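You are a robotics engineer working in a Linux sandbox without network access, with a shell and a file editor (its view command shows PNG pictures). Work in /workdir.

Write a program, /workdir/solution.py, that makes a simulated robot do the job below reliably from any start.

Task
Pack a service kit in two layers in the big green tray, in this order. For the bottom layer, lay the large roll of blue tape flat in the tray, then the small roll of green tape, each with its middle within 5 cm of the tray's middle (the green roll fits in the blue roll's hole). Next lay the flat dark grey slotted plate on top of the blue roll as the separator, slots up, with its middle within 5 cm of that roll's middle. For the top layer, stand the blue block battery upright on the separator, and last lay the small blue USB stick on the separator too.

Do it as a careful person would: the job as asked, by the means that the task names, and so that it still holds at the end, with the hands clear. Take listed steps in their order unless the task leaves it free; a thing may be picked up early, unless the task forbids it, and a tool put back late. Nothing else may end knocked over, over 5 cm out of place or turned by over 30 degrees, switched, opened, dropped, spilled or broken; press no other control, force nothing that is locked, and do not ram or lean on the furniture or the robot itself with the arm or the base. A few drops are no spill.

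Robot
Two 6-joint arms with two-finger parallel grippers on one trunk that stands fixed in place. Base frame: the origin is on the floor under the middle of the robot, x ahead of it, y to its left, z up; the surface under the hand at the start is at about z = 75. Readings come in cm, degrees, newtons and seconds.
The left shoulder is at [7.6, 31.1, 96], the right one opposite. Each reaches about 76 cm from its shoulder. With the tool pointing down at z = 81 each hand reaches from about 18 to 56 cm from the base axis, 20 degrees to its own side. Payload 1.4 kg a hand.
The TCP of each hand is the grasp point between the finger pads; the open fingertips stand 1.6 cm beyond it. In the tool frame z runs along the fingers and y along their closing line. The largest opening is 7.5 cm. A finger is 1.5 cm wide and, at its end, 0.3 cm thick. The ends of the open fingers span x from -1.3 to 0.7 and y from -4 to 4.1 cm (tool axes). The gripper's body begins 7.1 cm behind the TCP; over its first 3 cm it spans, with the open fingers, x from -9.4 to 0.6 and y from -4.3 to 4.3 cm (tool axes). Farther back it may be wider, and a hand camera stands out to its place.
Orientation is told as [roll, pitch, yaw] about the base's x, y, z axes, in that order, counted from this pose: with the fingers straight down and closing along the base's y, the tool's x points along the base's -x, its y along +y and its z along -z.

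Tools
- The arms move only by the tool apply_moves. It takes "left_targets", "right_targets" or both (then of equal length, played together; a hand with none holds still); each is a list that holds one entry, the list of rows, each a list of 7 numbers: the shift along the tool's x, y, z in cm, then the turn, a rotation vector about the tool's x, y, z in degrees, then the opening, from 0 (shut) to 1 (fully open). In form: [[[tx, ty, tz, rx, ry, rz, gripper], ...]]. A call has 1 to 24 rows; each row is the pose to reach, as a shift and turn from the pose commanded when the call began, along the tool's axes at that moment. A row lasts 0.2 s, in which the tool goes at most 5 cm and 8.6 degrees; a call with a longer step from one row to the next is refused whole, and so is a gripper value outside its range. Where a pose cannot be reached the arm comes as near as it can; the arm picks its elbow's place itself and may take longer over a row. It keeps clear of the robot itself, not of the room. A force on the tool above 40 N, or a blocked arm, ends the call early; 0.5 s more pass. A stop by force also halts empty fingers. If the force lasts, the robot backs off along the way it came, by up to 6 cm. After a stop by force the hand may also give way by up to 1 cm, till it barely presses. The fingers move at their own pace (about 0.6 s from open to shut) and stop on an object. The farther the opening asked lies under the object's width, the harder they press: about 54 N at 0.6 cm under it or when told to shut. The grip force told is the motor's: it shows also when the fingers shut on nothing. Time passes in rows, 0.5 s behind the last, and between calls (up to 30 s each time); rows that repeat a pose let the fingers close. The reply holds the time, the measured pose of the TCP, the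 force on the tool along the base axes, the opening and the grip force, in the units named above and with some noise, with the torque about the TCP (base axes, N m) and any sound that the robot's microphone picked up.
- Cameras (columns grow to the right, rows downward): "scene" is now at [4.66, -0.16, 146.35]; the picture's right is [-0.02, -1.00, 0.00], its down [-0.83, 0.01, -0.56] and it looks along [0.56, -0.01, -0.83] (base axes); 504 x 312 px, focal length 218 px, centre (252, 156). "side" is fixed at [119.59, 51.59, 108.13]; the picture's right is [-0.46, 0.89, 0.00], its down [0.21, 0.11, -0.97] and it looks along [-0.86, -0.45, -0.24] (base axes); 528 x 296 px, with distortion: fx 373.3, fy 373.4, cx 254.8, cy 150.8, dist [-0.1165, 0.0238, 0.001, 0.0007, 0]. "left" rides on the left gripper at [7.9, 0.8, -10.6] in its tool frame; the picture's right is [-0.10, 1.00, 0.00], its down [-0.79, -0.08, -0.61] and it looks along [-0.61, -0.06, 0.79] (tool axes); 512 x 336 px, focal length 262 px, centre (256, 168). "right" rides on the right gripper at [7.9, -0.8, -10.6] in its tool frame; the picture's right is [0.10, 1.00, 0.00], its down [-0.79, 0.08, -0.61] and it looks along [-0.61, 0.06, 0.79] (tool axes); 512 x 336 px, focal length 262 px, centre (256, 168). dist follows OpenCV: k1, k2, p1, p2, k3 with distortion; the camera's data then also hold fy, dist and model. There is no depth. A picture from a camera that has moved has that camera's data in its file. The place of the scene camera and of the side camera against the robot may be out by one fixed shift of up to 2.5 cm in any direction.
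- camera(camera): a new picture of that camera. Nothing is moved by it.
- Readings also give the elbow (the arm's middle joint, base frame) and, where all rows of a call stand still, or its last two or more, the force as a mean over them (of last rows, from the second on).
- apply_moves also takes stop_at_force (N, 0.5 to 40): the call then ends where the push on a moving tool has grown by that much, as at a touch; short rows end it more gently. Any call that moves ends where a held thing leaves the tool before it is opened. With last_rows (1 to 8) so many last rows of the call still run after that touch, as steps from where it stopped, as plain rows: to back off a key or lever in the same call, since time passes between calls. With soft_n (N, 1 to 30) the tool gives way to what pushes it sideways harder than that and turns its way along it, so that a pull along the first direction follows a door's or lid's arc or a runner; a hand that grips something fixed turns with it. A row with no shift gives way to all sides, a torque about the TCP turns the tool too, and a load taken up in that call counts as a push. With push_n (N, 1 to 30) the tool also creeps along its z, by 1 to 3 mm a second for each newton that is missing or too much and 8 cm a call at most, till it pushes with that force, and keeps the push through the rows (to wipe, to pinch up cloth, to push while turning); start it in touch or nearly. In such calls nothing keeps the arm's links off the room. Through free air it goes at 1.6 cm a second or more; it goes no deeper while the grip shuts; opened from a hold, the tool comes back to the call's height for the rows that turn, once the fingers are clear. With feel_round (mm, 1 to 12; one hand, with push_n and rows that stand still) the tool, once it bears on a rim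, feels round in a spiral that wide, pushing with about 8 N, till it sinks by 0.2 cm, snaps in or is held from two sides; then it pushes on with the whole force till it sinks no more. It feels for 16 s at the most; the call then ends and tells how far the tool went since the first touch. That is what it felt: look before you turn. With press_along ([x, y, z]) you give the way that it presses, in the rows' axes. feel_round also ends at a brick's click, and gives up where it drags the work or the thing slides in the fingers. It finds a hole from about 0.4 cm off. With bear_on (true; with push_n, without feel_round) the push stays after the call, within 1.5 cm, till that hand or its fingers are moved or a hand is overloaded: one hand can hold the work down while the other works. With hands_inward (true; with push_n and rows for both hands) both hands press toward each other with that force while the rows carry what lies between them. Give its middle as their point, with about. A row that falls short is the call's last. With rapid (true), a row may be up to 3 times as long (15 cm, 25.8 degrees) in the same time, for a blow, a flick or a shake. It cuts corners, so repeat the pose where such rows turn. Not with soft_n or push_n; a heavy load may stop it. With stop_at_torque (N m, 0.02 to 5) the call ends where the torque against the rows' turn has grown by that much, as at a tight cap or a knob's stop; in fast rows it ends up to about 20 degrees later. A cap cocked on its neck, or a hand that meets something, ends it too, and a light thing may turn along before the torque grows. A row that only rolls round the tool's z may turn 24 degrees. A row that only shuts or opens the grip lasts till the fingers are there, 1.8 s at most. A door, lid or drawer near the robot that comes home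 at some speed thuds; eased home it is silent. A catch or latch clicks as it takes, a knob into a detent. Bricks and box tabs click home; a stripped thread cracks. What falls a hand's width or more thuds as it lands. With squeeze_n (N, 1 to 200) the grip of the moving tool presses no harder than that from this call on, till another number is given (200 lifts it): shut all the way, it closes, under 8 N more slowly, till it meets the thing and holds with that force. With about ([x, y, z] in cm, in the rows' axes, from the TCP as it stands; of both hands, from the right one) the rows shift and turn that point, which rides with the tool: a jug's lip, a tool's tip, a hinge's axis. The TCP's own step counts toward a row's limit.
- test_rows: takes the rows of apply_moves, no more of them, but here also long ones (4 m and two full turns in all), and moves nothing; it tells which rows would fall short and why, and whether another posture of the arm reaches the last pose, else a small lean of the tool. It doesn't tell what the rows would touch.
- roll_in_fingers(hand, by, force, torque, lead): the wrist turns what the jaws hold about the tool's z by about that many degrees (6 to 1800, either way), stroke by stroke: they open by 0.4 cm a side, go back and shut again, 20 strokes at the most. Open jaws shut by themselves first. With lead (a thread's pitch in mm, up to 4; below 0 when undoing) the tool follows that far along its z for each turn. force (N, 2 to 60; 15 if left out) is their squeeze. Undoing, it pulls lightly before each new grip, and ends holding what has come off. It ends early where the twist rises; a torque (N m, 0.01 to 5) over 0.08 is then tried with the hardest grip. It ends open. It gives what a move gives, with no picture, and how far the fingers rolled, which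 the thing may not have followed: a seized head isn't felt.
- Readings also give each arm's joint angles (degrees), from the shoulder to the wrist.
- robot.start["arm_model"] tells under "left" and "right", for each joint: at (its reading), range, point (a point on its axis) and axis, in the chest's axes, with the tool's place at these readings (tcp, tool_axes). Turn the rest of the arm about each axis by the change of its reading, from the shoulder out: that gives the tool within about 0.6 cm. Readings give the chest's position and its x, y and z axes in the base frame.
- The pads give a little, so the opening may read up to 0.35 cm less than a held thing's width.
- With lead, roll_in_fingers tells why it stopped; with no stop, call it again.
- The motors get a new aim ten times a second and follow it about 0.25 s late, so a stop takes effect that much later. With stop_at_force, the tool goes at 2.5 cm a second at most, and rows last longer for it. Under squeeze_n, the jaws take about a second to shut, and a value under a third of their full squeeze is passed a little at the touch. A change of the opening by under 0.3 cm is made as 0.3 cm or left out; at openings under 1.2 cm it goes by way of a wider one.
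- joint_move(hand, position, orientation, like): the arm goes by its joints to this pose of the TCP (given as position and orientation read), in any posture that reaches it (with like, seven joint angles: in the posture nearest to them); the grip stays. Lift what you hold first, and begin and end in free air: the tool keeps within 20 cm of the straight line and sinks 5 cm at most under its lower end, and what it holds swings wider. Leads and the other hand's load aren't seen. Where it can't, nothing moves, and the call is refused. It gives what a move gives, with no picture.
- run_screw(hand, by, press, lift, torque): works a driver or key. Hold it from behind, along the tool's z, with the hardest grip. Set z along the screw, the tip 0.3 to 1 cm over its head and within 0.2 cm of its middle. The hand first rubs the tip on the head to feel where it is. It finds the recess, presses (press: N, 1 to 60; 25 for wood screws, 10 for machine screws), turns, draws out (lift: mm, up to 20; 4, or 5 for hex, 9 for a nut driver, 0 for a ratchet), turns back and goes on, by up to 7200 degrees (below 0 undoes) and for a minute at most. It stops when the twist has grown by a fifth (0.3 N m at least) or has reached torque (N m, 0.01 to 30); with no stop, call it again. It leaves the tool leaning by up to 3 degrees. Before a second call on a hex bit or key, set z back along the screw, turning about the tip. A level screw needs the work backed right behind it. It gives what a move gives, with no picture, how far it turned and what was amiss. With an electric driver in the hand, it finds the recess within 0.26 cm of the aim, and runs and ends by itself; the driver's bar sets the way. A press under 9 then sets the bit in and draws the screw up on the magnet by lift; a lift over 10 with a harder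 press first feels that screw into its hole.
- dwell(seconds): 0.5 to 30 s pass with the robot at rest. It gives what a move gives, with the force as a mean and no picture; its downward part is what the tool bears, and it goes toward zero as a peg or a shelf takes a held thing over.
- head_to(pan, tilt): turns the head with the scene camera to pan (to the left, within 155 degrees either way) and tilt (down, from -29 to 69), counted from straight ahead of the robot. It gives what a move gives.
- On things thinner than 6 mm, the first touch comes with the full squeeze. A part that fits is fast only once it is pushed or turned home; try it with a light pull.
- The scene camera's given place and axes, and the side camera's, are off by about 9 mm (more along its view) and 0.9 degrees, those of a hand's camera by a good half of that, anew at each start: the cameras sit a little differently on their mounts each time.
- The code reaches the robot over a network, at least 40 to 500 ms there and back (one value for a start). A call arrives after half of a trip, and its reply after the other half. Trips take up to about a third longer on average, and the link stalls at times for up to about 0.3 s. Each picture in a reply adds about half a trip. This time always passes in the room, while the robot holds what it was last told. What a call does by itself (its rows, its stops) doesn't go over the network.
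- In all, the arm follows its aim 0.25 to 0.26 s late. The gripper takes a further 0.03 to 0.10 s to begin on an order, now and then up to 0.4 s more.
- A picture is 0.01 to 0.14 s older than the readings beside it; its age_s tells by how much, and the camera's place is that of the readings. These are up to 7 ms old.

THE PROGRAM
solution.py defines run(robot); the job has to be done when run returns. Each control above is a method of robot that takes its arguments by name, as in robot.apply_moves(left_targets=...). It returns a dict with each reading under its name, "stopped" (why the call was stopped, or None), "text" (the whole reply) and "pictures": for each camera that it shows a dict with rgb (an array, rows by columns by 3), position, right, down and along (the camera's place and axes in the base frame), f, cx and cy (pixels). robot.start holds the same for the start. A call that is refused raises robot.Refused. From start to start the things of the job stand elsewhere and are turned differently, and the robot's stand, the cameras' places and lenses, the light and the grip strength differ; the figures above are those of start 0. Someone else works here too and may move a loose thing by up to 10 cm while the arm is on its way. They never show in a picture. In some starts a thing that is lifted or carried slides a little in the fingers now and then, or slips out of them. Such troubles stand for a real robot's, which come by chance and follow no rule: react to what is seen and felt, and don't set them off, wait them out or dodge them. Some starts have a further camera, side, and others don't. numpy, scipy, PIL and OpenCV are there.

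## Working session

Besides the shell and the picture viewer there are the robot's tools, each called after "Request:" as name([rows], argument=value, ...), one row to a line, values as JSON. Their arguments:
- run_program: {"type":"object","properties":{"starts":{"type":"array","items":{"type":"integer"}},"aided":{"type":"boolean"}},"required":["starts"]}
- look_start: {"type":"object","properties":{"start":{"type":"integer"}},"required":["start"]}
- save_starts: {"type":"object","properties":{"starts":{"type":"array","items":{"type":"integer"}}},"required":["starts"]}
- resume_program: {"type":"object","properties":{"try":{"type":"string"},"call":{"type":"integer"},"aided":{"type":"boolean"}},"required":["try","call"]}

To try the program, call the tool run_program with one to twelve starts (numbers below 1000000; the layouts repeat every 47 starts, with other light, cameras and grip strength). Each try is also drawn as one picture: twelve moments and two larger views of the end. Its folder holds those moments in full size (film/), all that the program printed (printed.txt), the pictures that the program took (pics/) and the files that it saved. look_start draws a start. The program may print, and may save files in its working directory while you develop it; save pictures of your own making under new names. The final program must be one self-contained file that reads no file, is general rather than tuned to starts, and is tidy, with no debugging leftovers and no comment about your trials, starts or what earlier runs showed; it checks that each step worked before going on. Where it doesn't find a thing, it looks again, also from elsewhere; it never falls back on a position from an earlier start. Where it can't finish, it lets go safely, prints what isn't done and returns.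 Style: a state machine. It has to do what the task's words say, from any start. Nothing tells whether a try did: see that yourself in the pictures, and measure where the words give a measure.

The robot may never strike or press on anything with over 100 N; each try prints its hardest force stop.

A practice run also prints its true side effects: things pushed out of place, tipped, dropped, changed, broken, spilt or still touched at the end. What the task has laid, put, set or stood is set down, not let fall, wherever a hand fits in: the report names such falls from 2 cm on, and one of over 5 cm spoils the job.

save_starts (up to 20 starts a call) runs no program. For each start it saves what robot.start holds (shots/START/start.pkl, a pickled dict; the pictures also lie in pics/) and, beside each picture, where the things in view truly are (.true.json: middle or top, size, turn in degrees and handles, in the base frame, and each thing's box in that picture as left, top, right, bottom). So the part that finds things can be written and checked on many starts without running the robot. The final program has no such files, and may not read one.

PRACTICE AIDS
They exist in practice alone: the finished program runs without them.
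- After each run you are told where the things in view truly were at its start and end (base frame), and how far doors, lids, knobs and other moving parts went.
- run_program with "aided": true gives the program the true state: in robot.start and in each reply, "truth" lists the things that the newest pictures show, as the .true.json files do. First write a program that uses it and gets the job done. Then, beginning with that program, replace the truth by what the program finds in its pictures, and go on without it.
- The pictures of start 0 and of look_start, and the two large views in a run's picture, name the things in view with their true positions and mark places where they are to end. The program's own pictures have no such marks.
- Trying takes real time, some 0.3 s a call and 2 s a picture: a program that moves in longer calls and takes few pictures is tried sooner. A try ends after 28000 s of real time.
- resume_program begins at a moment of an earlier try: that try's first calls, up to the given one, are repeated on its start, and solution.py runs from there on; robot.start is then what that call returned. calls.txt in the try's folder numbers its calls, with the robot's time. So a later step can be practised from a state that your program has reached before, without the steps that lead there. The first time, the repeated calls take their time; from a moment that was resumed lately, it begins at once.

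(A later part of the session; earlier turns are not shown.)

View /workdir/v/a.png

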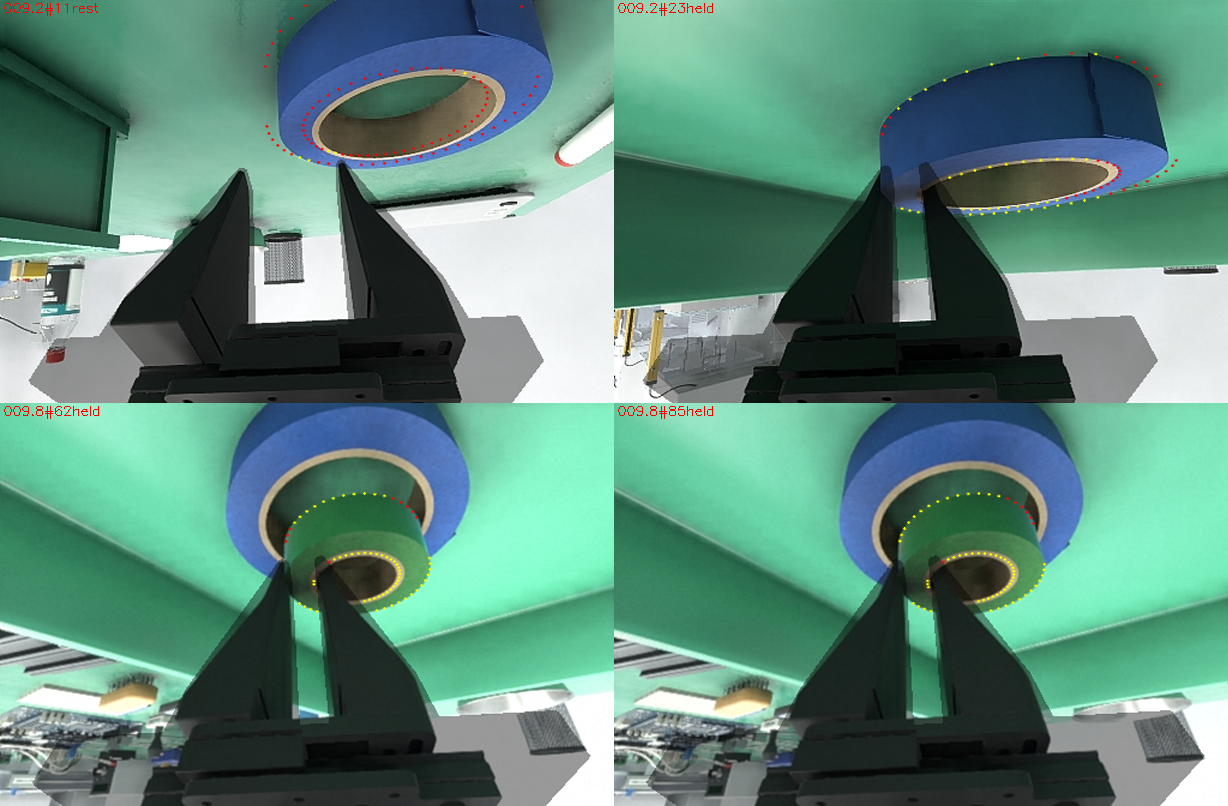

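```bash
cd /workdir && ls && wc -l src/*.py && cat src/a_geometry.py src/b_vision.py
```

```text
build.sh
dev.py
devlib.py
ed.py
exp1.py
fake.py
lg.sh
mont.py
old
pics
replay.py
runs
shots
solution.py
src
start0
t1.py
t10.py
t11.py
t12.py
t2.py
t3.py
t4.py
t5.py
t6.py
t7.py
t8.py
t9.py
tab.py
tab2.py
tdn.py
v
  154 src/a_geometry.py
  157 src/b_vision.py
  276 src/c_shapes.py
  219 src/d_search.py
  186 src/e_arm.py
   89 src/f_plan.py
  263 src/g_job.py
   73 src/z_dev.py
 1417 total
"""Pack a service kit in two layers in the green tray.

Every thing is found roughly by its colour and then measured by fitting its edges in a hand
camera's picture. A planner picks the grip and the way by the arm's reach and by what stands
around. A state machine takes each thing through find, inspect, grasp, carry, set down and verify.
Lengths are in cm and angles in degrees; a pose is a 4 x 4 matrix.
"""
from copy import copy
from dataclasses import dataclass
from enum import Enum, auto
from itertools import product

import cv2
import numpy as np
from scipy.linalg import block_diag
from scipy.spatial.transform import Rotation

# ------------------------------------------------------------------------------------ geometry

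X, Y, Z = np.eye(3)
BENCH = 75.0
DOWN = np.diag([-1.0, 1.0, -1.0, 1.0])


def turn(axis, degrees):
    """Pose (or stack of poses) that turns about an axis through the origin."""
    vector = np.radians(degrees)[..., None] * np.asarray(axis, float)
    result = np.tile(np.eye(4), vector.shape[:-1] + (1, 1))
    result[..., :3, :3] = Rotation.from_rotvec(vector).as_matrix()
    return result


def shift(x=0.0, y=0.0, z=0.0):
    """Pose (or stack of poses) that only shifts."""
    vector = np.stack(np.broadcast_arrays(x, y, z), -1)
    result = np.tile(np.eye(4), vector.shape[:-1] + (1, 1))
    result[..., :3, 3] = vector
    return result


def inverse(pose):
    return np.linalg.inv(pose)


def apply(pose, points):
    """Points (n x 3) carried by a pose or by each of a stack of poses."""
    return np.asarray(points, float) @ np.swapaxes(pose[..., :3, :3], -1, -2) + pose[..., None, :3, 3]


def nudge(change, pivot):
    """Pose that turns by change[:3] (a rotation vector) about a pivot, then shifts by change[3:]."""
    return shift(*(pivot + change[3:])) @ turn(change[:3], 1.0) @ shift(*-pivot)


def difference(start, end):
    """Rotation vector and shift, in the outer frame's axes, that lead from one pose to another."""
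    rotation = Rotation.from_matrix(end[:3, :3] @ start[:3, :3].T).as_rotvec(degrees=True)
    return np.r_[rotation, end[:3, 3] - start[:3, 3]]


def length(vectors):
    return np.linalg.norm(vectors, axis=-1)


def unit(vectors):
    return vectors / np.maximum(length(vectors), 1e-9)[..., None]


def bearing(vectors):
    return np.degrees(np.arctan2(vectors[..., 1], vectors[..., 0]))


def wrap(degrees, period=360.0):
    return (degrees + period / 2) % period - period / 2


def tilt(pose):
    """Angle between the pose's z and the vertical."""
    return np.degrees(np.arccos(np.clip(pose[..., 2, 2], -1, 1)))


def apart(first, second):
    """Level distance between two poses."""
    return length(first[..., :2, 3] - second[..., :2, 3])


def grid(*ranges):
    """All combinations of some ranges, as one array for each range."""
    return np.array(np.meshgrid(*ranges, indexing="ij"), float).reshape(len(ranges), -1)


def box_points(half, counts=(2, 2, 2)):
    return grid(*(np.linspace(-size, size, count) for size, count in zip(half, counts))).T


def circle(count):
    return turn(Z, np.arange(count) * 360 / count)[:, :3, 0]


def outside(excess):
    """Signed distance from a box, given how far points lie beyond its faces along each axis."""
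    return length(np.maximum(excess, 0)) + np.minimum(excess.max(-1), 0)


def hand_pose(heading, lean):
    """Tool orientation with a level closing line whose fingers lean from down towards a heading."""
    return turn(Z, heading) @ turn(-Y, lean) @ DOWN


# ---------------------------------------------------------------------------------- kinematics

MIRROR = {"left": -1.0, "right": 1.0}
ARM_BASE = {"left": np.array([6.0, 30.0, 96.0]), "right": np.array([6.0, -30.0, 96.0])}
JOINT_RANGE = np.array([[-148, 173], [-88, 118], [2, 175], [-88, 88], [2, 178], [-118, 118]])
SHOULDER_OFFSET, UPPER_ARM, FOREARM, ELBOW_OFFSET = 2.0, 26.4, 25.22, 13.76
WRIST_LINK, HAND_LINK, FINGER_OFFSET = 7.39, 16.64, 4.4


def joints_for(side, tools):
    """Joint angles for tool poses, and the reach that is left over (below 0: out of reach)."""
    mirror = MIRROR[side]
    x, y, z, place = (tools[..., :3, k] for k in range(4))
    wrist = place - HAND_LINK * z - FINGER_OFFSET * x - ARM_BASE[side]
    outward = unit(wrist * [1, 1, 0])
    pitch = np.arctan2((z * outward).sum(-1), z[..., 2]) % (2 * np.pi)
    far = (wrist * outward).sum(-1) - SHOULDER_OFFSET - WRIST_LINK * np.sin(pitch)
    high = wrist[..., 2] - WRIST_LINK * np.cos(pitch)
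    cosine = (far ** 2 + high ** 2 - UPPER_ARM ** 2 - FOREARM ** 2) / (2 * UPPER_ARM * FOREARM)
    bend = np.arccos(np.clip(cosine, -1, 1))
    shoulder = np.arctan2(far, high) - np.arctan2(FOREARM * np.sin(bend), UPPER_ARM + FOREARM * np.cos(bend))
    elbow = bend + np.radians(ELBOW_OFFSET)
    hinge = np.sin(pitch)[..., None] * Z - np.cos(pitch)[..., None] * outward
    sideways = np.arcsin(np.clip((z * np.cross(Z, outward)).sum(-1), -1, 1))
    roll = np.arctan2((hinge * y).sum(-1), -(hinge * x).sum(-1))
    angles = [mirror * np.radians(bearing(wrist)), shoulder, elbow, pitch - shoulder - elbow,
              np.pi / 2 - mirror * sideways, mirror * roll]
    return np.degrees(np.stack(angles, -1)), UPPER_ARM + FOREARM - np.hypot(far, high)


def tool_at(side, joints):
    """Tool poses for joint angles."""
    mirror = MIRROR[side]
    base, shoulder, elbow, pitch, sideways, roll = np.moveaxis(joints, -1, 0)
    return (shift(*ARM_BASE[side]) @ turn(Z, mirror * base) @ shift(x=SHOULDER_OFFSET)
            @ turn(Y, shoulder) @ shift(z=UPPER_ARM) @ turn(Y, elbow - ELBOW_OFFSET) @ shift(z=FOREARM)
            @ turn(Y, pitch + ELBOW_OFFSET) @ shift(z=WRIST_LINK) @ turn(X, mirror * (sideways - 90))
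            @ turn(Z, mirror * roll) @ shift(FINGER_OFFSET, 0, HAND_LINK))


def jacobian(side, tool):
    """Turn and shift of the tool for one degree of each joint."""
    joints = joints_for(side, tool)[0]
    start = tool_at(side, joints)
    return 10 * np.array([difference(start, moved) for moved in tool_at(side, joints + 0.1 * np.eye(6))]).T


# -------------------------------------------------------------------------------- edge fitting

BRIGHT = np.array([0.3, 0.5, 0.2])
RED = np.array([1.0, 0.0, 0.0])
BLUISH = np.array([0.0, -1.0, 1.0])
YELLOWISH = np.array([0.5, 0.5, -1.0])
GREENISH = np.array([-0.7, 1.0, 0.0])
REACHES = np.array([28, 20, 14, 10, 7, 5, 3, 3, 2])  # how many pixels away an edge is sought, round by round


class Calibration:
    """What is known of the errors in a camera's told pose: their values and covariance."""

    def __init__(self, spread, drift=0.0):
        self.errors = np.zeros(len(spread))
        self.doubt = np.diag(np.square(spread))
        self.drift = np.eye(len(spread)) * np.square(drift)


class View:
    """A picture with its camera's pose. The effect maps calibration errors to a nudge of it."""

    def __init__(self, picture, camera, calibration, effect=np.eye(6), pivot=None):
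        self.rgb = np.asarray(picture["rgb"], np.float32)
        self.focal = picture["f"]
        self.centre = np.array([picture["cx"], picture["cy"]]) - 0.5
        self.clear = np.ones(self.rgb.shape[:2], np.uint8)
        self.camera, self.calibration, self.effect = camera, calibration, effect
        self.pivot = camera[:3, 3] if pivot is None else pivot
        self.doubt = calibration.doubt + calibration.drift

    def copy(self):
        view = copy(self)
        view.clear = self.clear.copy()
        return view

    def depth(self, points):
        return (points - self.camera[:3, 3]) @ self.camera[:3, 2]

    def project(self, points):
        local = (points - self.camera[:3, 3]) @ self.camera[:3, :3]
        pixels = local[..., :2] / np.maximum(local[..., 2:], 1e-3) * self.focal + self.centre
        return np.clip(pixels, -2e4, 2e4)

    def covered(self, points, border=2):
        """The pixels that the hull of some points covers."""
        hull = cv2.convexHull(self.project(points).round().astype(np.int32))
        return cv2.polylines(cv2.fillConvexPoly(np.zeros_like(self.clear), hull, 1), [hull], True, 1, 2 * border) > 0

    def hide(self, points, border=2):
        self.clear[self.covered(points, border)] = 0

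    def learn(self, result):
        """Take over what a trusted fit tells about the camera."""
        self.camera = result.camera
        self.calibration.errors += result.errors
        self.calibration.doubt = self.doubt = result.doubt


def sample(image, pixels, way=cv2.INTER_LINEAR):
    return cv2.remap(image, np.float32(pixels), None, way)


def edge(points, along, across, colour, width=0.0):
    """Edge samples. Without a width the colour steps up towards across; with one it is a stripe."""
    columns = [np.broadcast_to(part, points.shape) for part in (points, along, across, colour)]
    return np.hstack(columns + [np.full((len(points), 1), width)])


def straight_edge(start, end, across, colour, width=0.0, spacing=0.8):
    start, end = np.asarray(start, float), np.asarray(end, float)
    count = max(2, int(length(end - start) / spacing + 0.3))
    points = start + (end - start) * ((np.arange(count) + 0.5) / count)[:, None]
    return edge(points, unit(end - start), across, colour, width)


def match_edges(view, edges, pose, reach):
    """Search across each edge sample for its place in the picture.

    Gives for the samples in view: their places, how their pixel offsets grow with a shift of the
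    place, the offsets found and whether anything was found.
    """
    points = apply(pose, edges[:, :3])
    pixels = view.project(points)
    along = unit(view.project(points + 0.01 * edges[:, 3:6] @ pose[:3, :3].T) - pixels)
    normal = along[:, ::-1] * [1, -1]
    slope = np.stack([((view.project(points + 0.01 * axis) - pixels) * normal).sum(1) for axis in (X, Y, Z)], 1) * 100
    scale = (slope * (edges[:, 6:9] @ pose[:3, :3].T)).sum(1)
    normal, slope = normal * np.sign(scale)[:, None], slope * np.sign(scale)[:, None]
    ends = pixels[:, None] + np.array([-2.0, 0.0, 2.0])[:, None] * normal[:, None]
    seen = sample(view.clear, ends, cv2.INTER_NEAREST).all(1) & (view.depth(points) > 2)

    half = np.clip(np.round(abs(scale) * edges[:, 12]), 1, 12).astype(int)[:, None]
    stripe = edges[:, 12:13] > 0
    flank, span = 3, int(2 * reach) + 1
    steps = (np.arange(-span - 16, span + 16) + 0.5) / 2
    lines = pixels[:, None] + steps[:, None] * normal[:, None]
    colours = sum(sample(view.rgb, lines + k * along[:, None]) for k in (-1.2, 0, 1.2)) / 3
    total = np.pad((colours * edges[:, None, 9:12]).sum(2).cumsum(1), ((0, 0), (1, 0)))
    middle = np.tile(np.arange(16, 2 * span + 17), (len(edges), 1))

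    def mean(first, last):
        sums = np.take_along_axis(total, middle + last, 1) - np.take_along_axis(total, middle + first, 1)
        return sums / (last - first)

    before, inside, after = mean(-half - flank, -half), mean(-half, half), mean(half, half + flank)
    response = np.where(stripe, inside - (before + after) / 2, mean(0, flank) - mean(-flank, 0))
    response /= colours.mean((1, 2))[:, None] + 10
    open_line = cv2.erode(sample(view.clear, lines, cv2.INTER_NEAREST), np.ones((1, 7), np.uint8))
    usable = (~stripe | (inside > np.maximum(before, after))) & (np.take_along_axis(open_line, middle, 1) > 0)
    left, peak, right = response[:, :-2], response[:, 1:-1], response[:, 2:]
    offsets = np.arange(1 - span, span) / 2
    merit = peak * ((peak >= left) & (peak > right) & usable[:, 1:-1]) * np.exp(-0.7 * (offsets / reach) ** 2)
    best = np.arange(len(edges)), merit.argmax(1)
    curve = np.maximum(2 * peak[best] - left[best] - right[best], 1e-9)
    offset = offsets[best[1]] + np.clip((right[best] - left[best]) / curve, -1, 1) / 4
    return points[seen], slope[seen], offset[seen], (merit[best] > 0.03)[seen]


@dataclass
class Fit:
    """A shape's pose as a picture shows it, and what follows from it for the camera."""
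    pose: np.ndarray
    support: float  # share of the edges in view that lie where they should
    seen: float  # share of the edges that are in view
    camera: np.ndarray
    errors: np.ndarray
    doubt: np.ndarray


def fit(view, shape, guess, spread, calibrate=True):
    """Fit a shape, and with calibrate also the camera, to the edges in the picture.

    The spread holds the expected errors of the guess: turn and shift along the outer frame's axes.
    """
    count = len(view.doubt)
    prior = block_diag(inverse(view.doubt), np.diag(np.maximum(spread, 1e-3) ** -2.0))
    trial, pose, change = copy(view), guess, np.zeros(count + 6)
    widest = max(10, 1.2 * shape.step * view.focal / view.depth(guess[:3, 3]))
    for reach in REACHES[REACHES <= widest]:
        edges = shape.edges((inverse(pose) @ trial.camera)[:3, 3], reach <= 3)
        points, slope, offset, found = match_edges(trial, edges, pose, reach)
        by_camera, by_shape = (np.c_[np.radians(np.cross(points - pivot, slope)), slope]
                               for pivot in (view.pivot, pose[:3, 3]))
        rows = np.c_[-by_camera @ view.effect * calibrate, by_shape]
        step = np.zeros(len(change))
        for tolerance in np.geomspace(reach, max(0.7, reach / 5), 5):
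            weighted = rows.T * found * 0.7 / (1 + ((offset - rows @ step) / tolerance) ** 2)
            doubt = inverse(weighted @ rows + prior)
            step = doubt @ (weighted @ offset - prior @ change)
        change += step
        trial.camera = nudge(view.effect @ change[:count], view.pivot) @ view.camera
        pose = nudge(change[count:], guess[:3, 3]) @ guess
    support = (found & (abs(offset) < 1 + 0.05 * length(slope))).sum() / max(len(points), 8)
    return Fit(pose, support, len(points) / len(edges), trial.camera, change[:count], doubt[:count, :count])
```

```bash
cd /workdir && cat src/c_shapes.py src/d_search.py
```

```text
# -------------------------------------------------------------------------------------- shapes

FULL_OPENING = 7.5
# One finger in the tool frame, y counted outwards from its pad.
FINGER_FRONT = np.array([[0.7, 0.2, 1.35], [0.7, 0.72, -1.4], [0.7, 2.37, -5.3], [0.6, 2.6, -6.6]])
FINGER_BACK = np.array([[0.55, 0.0, 1.48], [-0.68, 0.0, 1.48], [-4.42, 0.1, -3.3], [-8.0, 0.1, -6.6]])
FINGER_APEX, FINGER_WEDGE = np.array([0.7, 0.0, 3.25]), 38.0
LEANS = np.r_[-35:40:5, 40:66:2.5]


def finger_points(outline, opening, sign):
    return (outline + np.asarray(opening)[..., None, None] * Y / 2) * [1, sign, 1]


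def pinch(point, heading, lean, depth):
    """Tool poses whose wedge-shaped fingers are centred on a point and end some depth below it."""
    angle = np.radians(lean)
    to_apex = depth + 1.77 * np.cos(angle) + np.minimum(1.38 * np.sin(angle), 0)
    ahead = to_apex * np.tan(np.radians(np.clip([lean, lean - FINGER_WEDGE], -55, 55))).mean(0)
    return shift(*point) @ turn(Z, heading) @ shift(ahead, 0, -to_apex) @ hand_pose(0, lean) @ shift(*-FINGER_APEX)


@dataclass
class Grips:
    """Ways to grip a thing; indexing gives one of them."""
    approach: np.ndarray  # the tool in the thing's frame before the fingers close
    hold: np.ndarray  # and once they have squared the thing up
    width: np.ndarray
    opening: np.ndarray
    depth: np.ndarray
    cost: np.ndarray

    def __getitem__(self, index):
        return Grips(*(values[index] if np.ndim(values) else values for values in vars(self).values()))


class Fingers:
    """The outline of the open fingers, by which a hand camera's place on its mount is measured."""
    step = 1.5

    def __init__(self, opening):
        self.opening = opening

    def edges(self, eye, fine):
        parts = []
        for sign in (-1, 1):
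            front, back = (finger_points(line, self.opening, sign) for line in (FINGER_FRONT, FINGER_BACK))
            for k, spacing in enumerate((0.15, 0.4)):
                parts.append(straight_edge(front[k], front[k + 1], sign * Y, BRIGHT, spacing=spacing))
                parts.append(straight_edge(back[k], back[k + 1], Z - X, BRIGHT, spacing=spacing))
        return np.vstack(parts)


def ramp(values, zero, one):
    return np.clip((values - zero) / (one - zero), 0, 1)


def hues(rgb):
    """Logarithms of red and of blue against green."""
    red, green, blue = np.moveaxis(np.log(rgb + 8), -1, 0)
    return red - green, blue - green


class Shape:
    """A thing's form, about its middle.

    A shape has: half (half its size), probes (points that show its colour), hull (points of its
    outline), solid (points over which a fingertip can press), evidence(rgb) (how well each pixel
    has its colour), edges(eye, fine) and grips(pose).
    """
    yaws = np.zeros(1)  # the turns and the step at which it is searched for
    step = 0.5
    attitudes = np.eye(4)[None]  # the ways it can rest, the right one first
    symmetries = turn(Z, np.array([0, 180]))
    large = True  # whether the head's camera can measure it, and other things can lie on it
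    thin = False  # whether the fingertips have to feel their way down beside it
    least_merit, least_seen = 0.65, 0.3  # what a fit needs to be believed

    def resting(self, attitude, yaw):
        """Its pose on a level surface through the origin."""
        return shift(z=abs(attitude[2, :3]) @ self.half) @ turn(Z, yaw) @ attitude

    def distance(self, points):
        return outside(abs(points) - self.half)

    def top(self, points):
        """Height of the surface that it offers under each point."""
        return np.where(self.distance(points * [1, 1, 0]) < 0, self.half[2], -np.inf)

    def right_way_round(self, view, pose):
        return pose


class Tray(Shape):
    half = np.array([20.35, 15.35, 3.5])
    wall, floor = 0.7, -3.1
    yaws, step = np.arange(0.0, 180, 6), 2.0
    probes = np.clip(1.5 * circle(30), -1, 1) * [16, 11, 0] + Z * floor
    hull = box_points(half)

    def distance(self, points):
        beyond = (abs(points[..., :2]) - self.half[:2]).max(-1)
        return outside(np.stack([np.maximum(beyond, -beyond - self.wall), abs(points[..., 2]) - self.half[2]], -1))

    def top(self, points):
        return np.where((abs(points[..., :2]) < self.half[:2] - self.wall).all(-1), self.floor, -np.inf)

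    def evidence(self, rgb):
        green = rgb[..., 1] - rgb[..., 0]
        return ramp(green / np.median(np.append(green[green > 30], 30)), 0.85, 1.4)

    def edges(self, eye, fine):
        parts = []
        for (out, along), sign in product(((X, Y), (Y, X)), (-1, 1)):
            middle, reach = (sign * out + Z) * self.half, along * (self.half - 1.5)
            parts.append(straight_edge(middle - reach, middle + reach, -sign * out, GREENISH, spacing=1.2))
            if sign * out @ (middle - eye) > 4:
                middle = middle - sign * out * self.wall - 0.1 * Z
                parts.append(straight_edge(middle - reach, middle + reach, sign * out, BRIGHT, spacing=1.2))
        return np.vstack(parts)


def blue_evidence(rgb):
    return ramp(hues(rgb)[1], 0.08, 0.28)


def lime_evidence(rgb):
    red, blue = hues(rgb)
    return ramp(red - blue, -0.27, -0.12) * ramp(red, -0.15, -0.3) * ramp(blue, -0.15, -0.3)


class Roll(Shape):
    core = 0.3
    symmetries = turn(Z, np.arange(360))

    def __init__(self, radius, hole, height, colour, evidence):
        self.radius, self.hole, self.colour, self.evidence = radius, hole, colour, evidence
        self.half = np.array([radius, radius, height / 2])
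        self.wall, self.midwall = radius - hole, (radius + hole) / 2
        self.probes = self.solid = circle(16) * (self.midwall + self.core / 2) + Z * self.half
        self.hull = np.vstack([circle(16) * radius + sign * Z * self.half for sign in (-1, 1)])

    def distance(self, points):
        across = abs(length(points[..., :2]) - self.midwall) - self.wall / 2
        return outside(np.stack([across, abs(points[..., 2]) - self.half[2]], -1))

    def edges(self, eye, fine):
        out = circle(48)
        along, top = np.cross(Z, out), Z * self.half
        outline = out * (self.radius - 0.03) + np.where((out @ eye > self.radius)[:, None], -top, top)
        return np.vstack([edge(out * (self.hole + self.core / 2) + top, along, out, RED, self.core),
                          edge(outline, along, -out, self.colour)])

    def grips(self, pose):
        """By the wall, with one finger in the hole."""
        heading, sign, lean = grid(np.arange(0, 360, 15), (-1, 1), LEANS)
        depth = 2 * self.half[2] - 0.7
        tools = turn(Z, heading) @ pinch((0, sign * self.midwall, self.half[2]), 0, lean, depth)
        return Grips(tools, tools, self.wall, self.wall + min(self.hole - 0.1, 2.6), depth, abs(lean - 15) / 20)


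class Plate(Shape):
    """The separator: a thin base with pairs of ribs along its x, each pair with a slot between."""
    half = np.array([6.03, 11.28, 0.5])
    base = -0.25
    ribs = 3.5 * (np.arange(6) - 2.5)
    yaws, step = np.arange(0.0, 180, 7.5), 1.2
    probes = solid = box_points([5, 10, 0], (4, 7, 1))
    hull = box_points(half, (4, 7, 2))
    thin = True

    def evidence(self, rgb):
        red, blue = hues(rgb)
        return ramp(abs(red), 0.3, 0.18) * ramp(abs(blue), 0.25, 0.16) * ramp(rgb[..., 1], 185, 150)

    def edges(self, eye, fine):
        wide, long, top = self.half
        parts = []
        for sign in (-1, 1):
            end = 0.1 - top if sign * eye[1] > long else self.base
            parts.append(straight_edge([-wide, sign * long, end], [wide, sign * long, end], sign * Y, GREENISH))
            side = 0.1 - top if sign * eye[0] > wide else self.base
            for channel in 3.5 * np.arange(-3, 4):
                parts.append(straight_edge([sign * wide, channel - 0.7, side], [sign * wide, channel + 0.7, side],
                                           sign * X, GREENISH, spacing=0.35))
        if fine:
            parts += [straight_edge([-wide, y, top], [wide, y, top], Y, -BRIGHT, 0.27) for y in self.ribs]
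        return np.vstack(parts)

    def grips(self, pose):
        """Across the two middle pairs of ribs."""
        heading, lean = grid((0, 180), LEANS)
        tools = pinch((0, 0, self.half[2]), heading, lean, 0.7)
        return Grips(tools, tools, 4.8, 6.7, 0.7, abs(lean) / 10)


class Block(Shape):
    """A blue body with rounded edges and with metal parts at one end."""
    yaws, step = np.arange(0.0, 180, 20), 0.4
    large = False
    least_merit, least_seen = 1.1, 0.75

    def __init__(self):
        self.middle = self.body - self.half
        self.evidence = blue_evidence
        self.probes = box_points(self.body - 0.35, (3, 3, 3)) + self.middle
        self.hull = box_points(self.body) + self.middle
        self.solid = self.middle[None]

    def both_ways(self, pose):
        """A lying pose, and the one with the body in the same place and the metal at its other end."""
        up = np.eye(3)[abs(pose[2, :3]).argmax()]
        return pose @ shift(*self.middle) @ turn(up, np.array([0, 180])) @ shift(*-self.middle)

    def edges(self, eye, fine):
        parts = []
        for k, first, second in product(range(3), (-1, 1), (-1, 1)):
            along, one, other = np.roll(np.eye(3), k, 0) * [[1], [first], [second]]
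            inner = self.body - self.rounding
            middle = self.middle + (one + other) * inner
            if (one @ (eye - middle) > 0) != (other @ (eye - middle) > 0):
                out = unit(np.cross(along, eye - middle))
                out *= np.sign(out @ (one + other))
                middle = middle + self.rounding * out
                parts.append(straight_edge(middle - along * inner, middle + along * inner, -out, BLUISH, spacing=0.25))
        return np.vstack(parts)

    def grips(self, pose):
        """Across two upright faces, if need be off the middle or askew, so that closing turns it square."""
        rest = SQUARE_TURNS[(SQUARE_TURNS[:, 2, :3] @ pose[2, :3]).argmax()]
        half = abs(rest[:3, :3]) @ self.half
        heading, skew, lean, play, off = grid((0, 90, 180, 270), np.arange(-48, 49, 12), LEANS, (1.3, 2.6), (-1, 0, 1))
        across, along = (np.where(heading % 180, half[k], half[1 - k]) for k in (0, 1))
        opening = 2 * (across * np.cos(np.radians(skew)) + along * np.sin(np.radians(abs(skew)))) + play
        depth = 2 * half[2] if self.thin else min(2 * half[2] - 0.4, 2.8)
        ahead = turn(Z, heading)[:, :3, 0]
        points = Z * half + ahead * (off + ahead @ rest[:3, :3] @ self.middle)[:, None]
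        approach, hold = (inverse(rest) @ pinch(points.T, way, lean, depth) for way in (heading + skew, heading))
        limit = 0.7 * np.degrees(np.arctan2(along, across)) + 2
        cost = abs(lean - 15) / 20 + 2.5 * (skew / limit) ** 2 + (play < 2) + 0.4 * across + 0.7 * abs(off)
        grips = Grips(approach, hold, 2 * across, np.minimum(opening, FULL_OPENING), depth, cost)
        return grips[(abs(skew) < limit) & (abs(off) < along - 0.7)]


class Battery(Block):
    half, body, rounding = np.array([1.3, 0.85, 2.4]), np.array([1.3, 0.85, 2.28]), 0.18
    attitudes = np.array([np.eye(4), turn(X, 90), turn(X, 90) @ turn(Z, 90)])

    def right_way_round(self, view, pose):
        """When it lies, the end that faces the camera is plain unless it has the terminals."""
        if tilt(pose) < 45:
            return pose
        facing, averted = sorted(self.both_ways(pose), key=lambda way: -(inverse(way) @ view.camera)[2, 3])
        end = box_points([0.9, 0.4, 0], (7, 3, 1)) + self.middle + Z * self.body
        blue = sample(view.rgb, view.project(apply(facing[None], end))) @ BLUISH
        return facing if blue.std() > 0.18 * blue.mean() else averted


class Stick(Block):
    half, body, rounding = np.array([2.9, 0.88, 0.45]), np.array([2.2, 0.88, 0.45]), 0.35
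    symmetries = np.eye(4)[None]
    thin = True

    def right_way_round(self, view, pose):
        """The plug is at the end where the picture is paler."""
        poses, plug = self.both_ways(pose), box_points([0.5, 0.45, 0], (5, 5, 1)) + [2.25, 0, 0.22]
        colours = sample(view.rgb, view.project(apply(poses, plug)))
        return poses[(2 * colours.min(2) - colours.max(2)).sum(1).argmax()]


SQUARE_TURNS = turn(Rotation.create_group("O").as_rotvec(degrees=True), 1.0)
TRAY, PLATE, BATTERY, STICK = Tray(), Plate(), Battery(), Stick()
BLUE_ROLL = Roll(5.6, 3.8, 2.5, BLUISH, blue_evidence)
GREEN_ROLL = Roll(3.1, 1.7, 1.9, YELLOWISH, lime_evidence)


# ---------------------------------------------------------------------------- things on the bench

# How far a guess may be off: the turn about x, y and z, and the shift along them.
RESTING, TUMBLED = np.array([0, 0, 20, 3, 3, 0]), np.array([15, 15, 20, 3, 3, 2])
GRIPPED, SLID = np.array([1.2, 1.2, 3, 0.4, 0.4, 0.2]), np.array([8, 8, 8, 0.7, 0.7, 0.5])
ROBOT_BEAM = np.array([3.0, 0.0, 86.0]), np.array([10.0, 40.0, 3.0])


def pick_pixels(image, pixels):
    """Values of an image at some pixels; beyond the picture those of its border."""
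    column, row = np.moveaxis(np.clip(np.round(pixels), 0, np.array(image.shape[::-1]) - 1).astype(int), -1, 0)
    return image[row, column]


class ColourMatch:
    """Tells how much more of a shape's colour lies inside its outline than around it."""

    def __init__(self, view, shape):
        self.view, self.shape = view, shape
        evidence = np.where(view.clear, shape.evidence(view.rgb), 0.3)
        self.evidence = np.pad(evidence[1:-1, 1:-1], 1, constant_values=0.3)

    def scores(self, poses):
        view, shape = self.view, self.shape
        scores = np.zeros(len(poses))
        likely = pick_pixels(self.evidence, view.project(apply(poses, shape.probes[1::4]))).mean(1) > 0.35
        poses, rays = poses[likely], circle(24)[:, :2]
        hull = view.project(apply(poses, shape.hull))
        middle = hull.mean(1, keepdims=True)
        extent = ((hull - middle) @ rays.T).max(1)
        margin = 1 + shape.step * view.focal / view.depth(poses[:, None, :3, 3])
        around = np.hstack([middle + (extent + times * margin)[..., None] * rays for times in (1, 2)])
        inside = view.project(apply(poses, shape.probes))
        scores[likely] = pick_pixels(self.evidence, inside).mean(1) - pick_pixels(self.evidence, around).mean(1)
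        return scores

    def best(self, stacks, count, spacing, by_turn):
        """The best of some stacks of poses, leaving out those that are much like a better one."""
        poses = np.concatenate([stack[self.scores(stack) > 0.15] for stack in stacks])
        poses, guesses = poses[np.argsort(-self.scores(poses))], []
        while len(poses) and len(guesses) < count:
            guesses.append(poses[0])
            turned = abs((poses[0, :3, :3] * poses[:, :3, :3]).sum(1)).min(1) < 0.9
            poses = poses[(apart(poses, poses[0]) > spacing) | (turned & by_turn)]
        return guesses


def best_fit(view, shape, trials, least_merit, least_seen, calibrate):
    """The most convincing fit, or None. A trial is a guess, its spread and a handicap."""
    colour, best = ColourMatch(view, shape), None
    for guess, spread, handicap in trials:
        result = fit(view, shape, guess, spread, calibrate)
        surprise = result.errors @ inverse(view.doubt) @ result.errors
        merit = result.support + colour.scores(result.pose[None])[0] / 2 - surprise / 100 - handicap
        if merit > least_merit and result.support > 0.65 and result.seen > least_seen:
            best, least_merit = result, merit
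    return best


@dataclass(eq=False)
class Thing:
    name: str
    shape: Shape
    base: "Thing" = None  # the thing by which its place is set
    pose: np.ndarray = None  # None while it isn't known
    handled: bool = False  # once it was gripped it may lie any way up
    set_down: bool = False  # whether it was set down with care where it is now
    packed: bool = False
    attempts: int = 0

    def corners(self, margin=0.0):
        return apply(self.pose, box_points(self.shape.half + margin))


class Bench:
    """The things of the job, where they are and where they belong."""

    def __init__(self):
        self.tray = Thing("green tray", TRAY)
        self.blue = Thing("blue roll", BLUE_ROLL, self.tray)
        self.green = Thing("green roll", GREEN_ROLL, self.blue)
        self.plate = Thing("slotted plate", PLATE, self.blue)
        self.battery = Thing("battery", BATTERY, self.plate)
        self.stick = Thing("USB stick", STICK, self.plate)
        self.kit = [self.blue, self.green, self.plate, self.battery, self.stick]
        self.overview = self.strange = None

    def known(self, *but):
        return [thing for thing in [self.tray] + self.kit if thing.pose is not None and thing not in but]

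    @property
    def safe_height(self):
        tops = [thing.corners()[:, 2].max() for thing in self.known()]
        return max(tops + [BENCH + 2 * TRAY.half[2]]) + 2.5

    def distance(self, points, *but):
        """How far points are from the known things and the robot's stand."""
        distances = [thing.shape.distance(apply(inverse(thing.pose), points)) for thing in self.known(*but)]
        return np.min(distances + [outside(abs(points - ROBOT_BEAM[0]) - ROBOT_BEAM[1])], 0)

    def floor(self, thing, spots):
        """The height on which a thing would rest at some spots."""
        points = spots[:, None] + 0.7 * thing.shape.half[:2].min() * circle(8)
        tops = [other.pose[2, 3] + other.shape.top(apply(inverse(other.pose), points)).max(1)
                for other in self.known() if other.shape.large and thing.base and other.name != thing.name
                and (other.packed or other is self.tray)]
        return np.max(tops + [np.full(len(spots), BENCH)], 0)

    def below(self, thing, pose):
        """A pose moved straight down to about where the thing would rest."""
        return shift(z=self.floor(thing, pose[None, :3, 3])[0] - apply(pose, thing.shape.hull)[:, 2].min()) @ pose

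    def note_clutter(self, view):
        """Remember where the head's view shows something other than the bench and known things."""
        self.overview = view.copy()
        strange = (hues(view.rgb)[0] > -0.2) | (blue_evidence(view.rgb) > 0.5)
        self.overview.clear &= cv2.dilate(np.uint8(strange), np.ones((3, 3), np.uint8))
        for thing in self.known():
            self.overview.hide(thing.corners())

    def in_clutter(self, points, thing):
        """Whether points may lie in some other thing that stands on the bench."""
        strange = self.overview.clear & ~self.overview.covered(thing.corners(0.5))
        feet = points * [1, 1, 0] + BENCH * Z
        inside = [pick_pixels(strange, self.overview.project(part)) > 0 for part in (points - 0.5 * Z, feet)]
        return np.all(inside, 0) & (points[..., 2] < BENCH + 6)

    def guesses(self, view, thing, spot, radius, count, by_turn=True):
        """Likely resting poses of a thing around a pose, by its colour."""
        shape = thing.shape
        steps = np.arange(-radius, radius, max(shape.step, radius / 100))
        spots = spot[:3, 3] * [1, 1, 0] + grid(steps, steps, [BENCH]).T
        spots = spots[(spots[:, 0] > 15) & (np.min([length(spots - base) for base in ARM_BASE.values()], 0) < 80)]
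        spots[:, 2] = self.floor(thing, spots)
        turns = [shape.resting(attitude, yaw)
                 for attitude in shape.attitudes[:None if thing.handled else 1] for yaw in shape.yaws]
        moves = shift(*spots.T) - np.eye(4)
        return ColourMatch(view, shape).best((moves + way for way in turns), count, 3, by_turn)

    def locate(self, view, thing, spot, radius, count=6):
        """Look for a thing at and around a pose. Where it is found, its pose is taken over."""
        shape, masked = thing.shape, self.mask(view, thing)
        guesses = self.guesses(masked, thing, spot, radius, count) + [spot]
        trials = [(guess, RESTING, 0) for guess in guesses]
        if thing.handled:
            trials += [(guess, TUMBLED, 0.12) for guess in guesses]
        found = best_fit(masked, shape, trials, shape.least_merit, shape.least_seen, calibrate=True)
        if found:
            view.learn(found)
            poses = shape.right_way_round(view, found.pose) @ shape.symmetries
            thing.pose = poses[(poses[:, :3, :3] * spot[:3, :3]).sum((1, 2)).argmax()]
        return bool(found)

    def mask(self, view, thing):
        """The view without what shows of packed things that this one might be mistaken for."""
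        view = view.copy()
        for other in self.known(thing):
            if other.packed and not other.shape.large:
                view.hide(other.corners(0.3))
        if self.plate.packed and not thing.shape.large:
            view.clear[view.covered(apply(self.blue.pose, BLUE_ROLL.hull)) & ~view.covered(self.plate.corners())] = 0
        return view

    def places(self, thing):
        """Poses in which a thing may be packed, and the cost of each."""
        base, rise = thing.base.pose, thing.base.shape.half[2] + thing.shape.half[2]
        spins = turn(Z, np.arange(0, 360, 15))
        if thing is self.blue:
            towards = (ARM_BASE["right"] - base[:3, 3]) * [1, 1, 0]
            nearer = shift(*unit(towards) * np.clip(length(towards) - 50, 0, 2.5))
            return nearer @ base @ shift(z=TRAY.floor + BLUE_ROLL.half[2]) @ spins, 0.0
        if thing is self.green:
            return base @ shift(z=GREEN_ROLL.half[2] - BLUE_ROLL.half[2]) @ spins, 0.0
        if thing is self.plate:
            poses = base @ shift(z=rise) @ turn(Z, np.arange(0, 360, 7.5))
            room = TRAY.distance(apply(inverse(self.tray.pose) @ poses, PLATE.hull)).min(1)
            askew = wrap(bearing(poses[:, :3, 0]) - bearing(base[:3, 3] - ARM_BASE["right"]), 180)
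            return poses, np.where(room > 1.2, np.maximum(2.5 - room, 0) ** 2 + abs(askew) / 20, np.inf)
        if thing is self.battery:
            x, y, yaw = grid((-3, -1.5, 0, 1.5, 3), PLATE.ribs[2:4], np.arange(0, 360, 30))
            poses = base @ shift(x, y, rise) @ turn(Z, yaw)
            farther = length(poses[:, :3, 3] - ARM_BASE["right"]) - length(base[:3, 3] - ARM_BASE["right"])
            costs = 1 - 0.3 * farther + abs(wrap(yaw, 90)) / 100
        else:
            x, y, yaw = grid((-3, -1.5, 0, 1.5, 3), 1.75 * np.arange(-3, 4), (0, 90, 180, 270))
            along_ribs, on_rib = yaw % 180 == 0, y % 3.5 > 1
            middles = shift(*-STICK.middle[:, None] * ~along_ribs)
            poses, costs = (base @ shift(x, y, rise) @ turn(Z, yaw) @ middles)[along_ribs == on_rib], 0.0
            room = BATTERY.distance(apply(inverse(self.battery.pose) @ poses, box_points(STICK.half, (6, 2, 1))))
            poses = poses[room.min(1) > 0.8]
        return poses, costs + 2 * np.maximum(apart(poses, self.blue.pose) - 3.5, 0)

    def blocked(self, thing, points, margin):
        """Whether something else is near any point, for each of some sets of points."""
        return ((self.distance(points, thing) < margin) | self.in_clutter(points, thing)).any(-1)

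    def spare_places(self, arm, thing, attitude):
        """Poses on free parts of the bench where a thing is easy to grip anew, and the cost of each."""
        way, far, yaw = grid(np.arange(-40, 41, 10), (28, 34, 40, 46), np.arange(0, 360, 30))
        spots = shift(*arm.base[:2], BENCH) @ turn(Z, way) @ shift(x=far)
        around = apply(spots, box_points((X + Y) * (thing.shape.half.max() + 2), (7, 7, 1)) + Z)
        free = ~self.blocked(thing, around, 1) & (self.floor(thing, spots[:, :3, 3]) == BENCH)
        costs = abs(wrap(yaw, 180)) / 30 + abs(far - 38) / 20 + abs(way) / 100
        return (spots @ thing.shape.resting(attitude, yaw))[free], costs[free]

    def in_place(self, thing):
        """Whether a thing lies as the job asks, with some room for error."""
        if not thing.set_down or tilt(thing.pose) > 8:
            return False
        x, y, z = (inverse(thing.base.pose) @ thing.pose)[:3, 3]
        if thing in (self.blue, self.green):
            low = thing.pose[2, 3] - thing.shape.half[2] < BENCH + 1
            return low and apart(thing.pose, self.tray.pose) < 4.5 and (thing is self.blue or np.hypot(x, y) < 1.3)
        on_top = abs(z - thing.shape.half[2] - thing.base.shape.half[2]) < 0.9
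        if thing is self.plate:
            return on_top and np.hypot(x, y) < 2.5
        return on_top and abs(x) < 5 and abs(y) < 8
```

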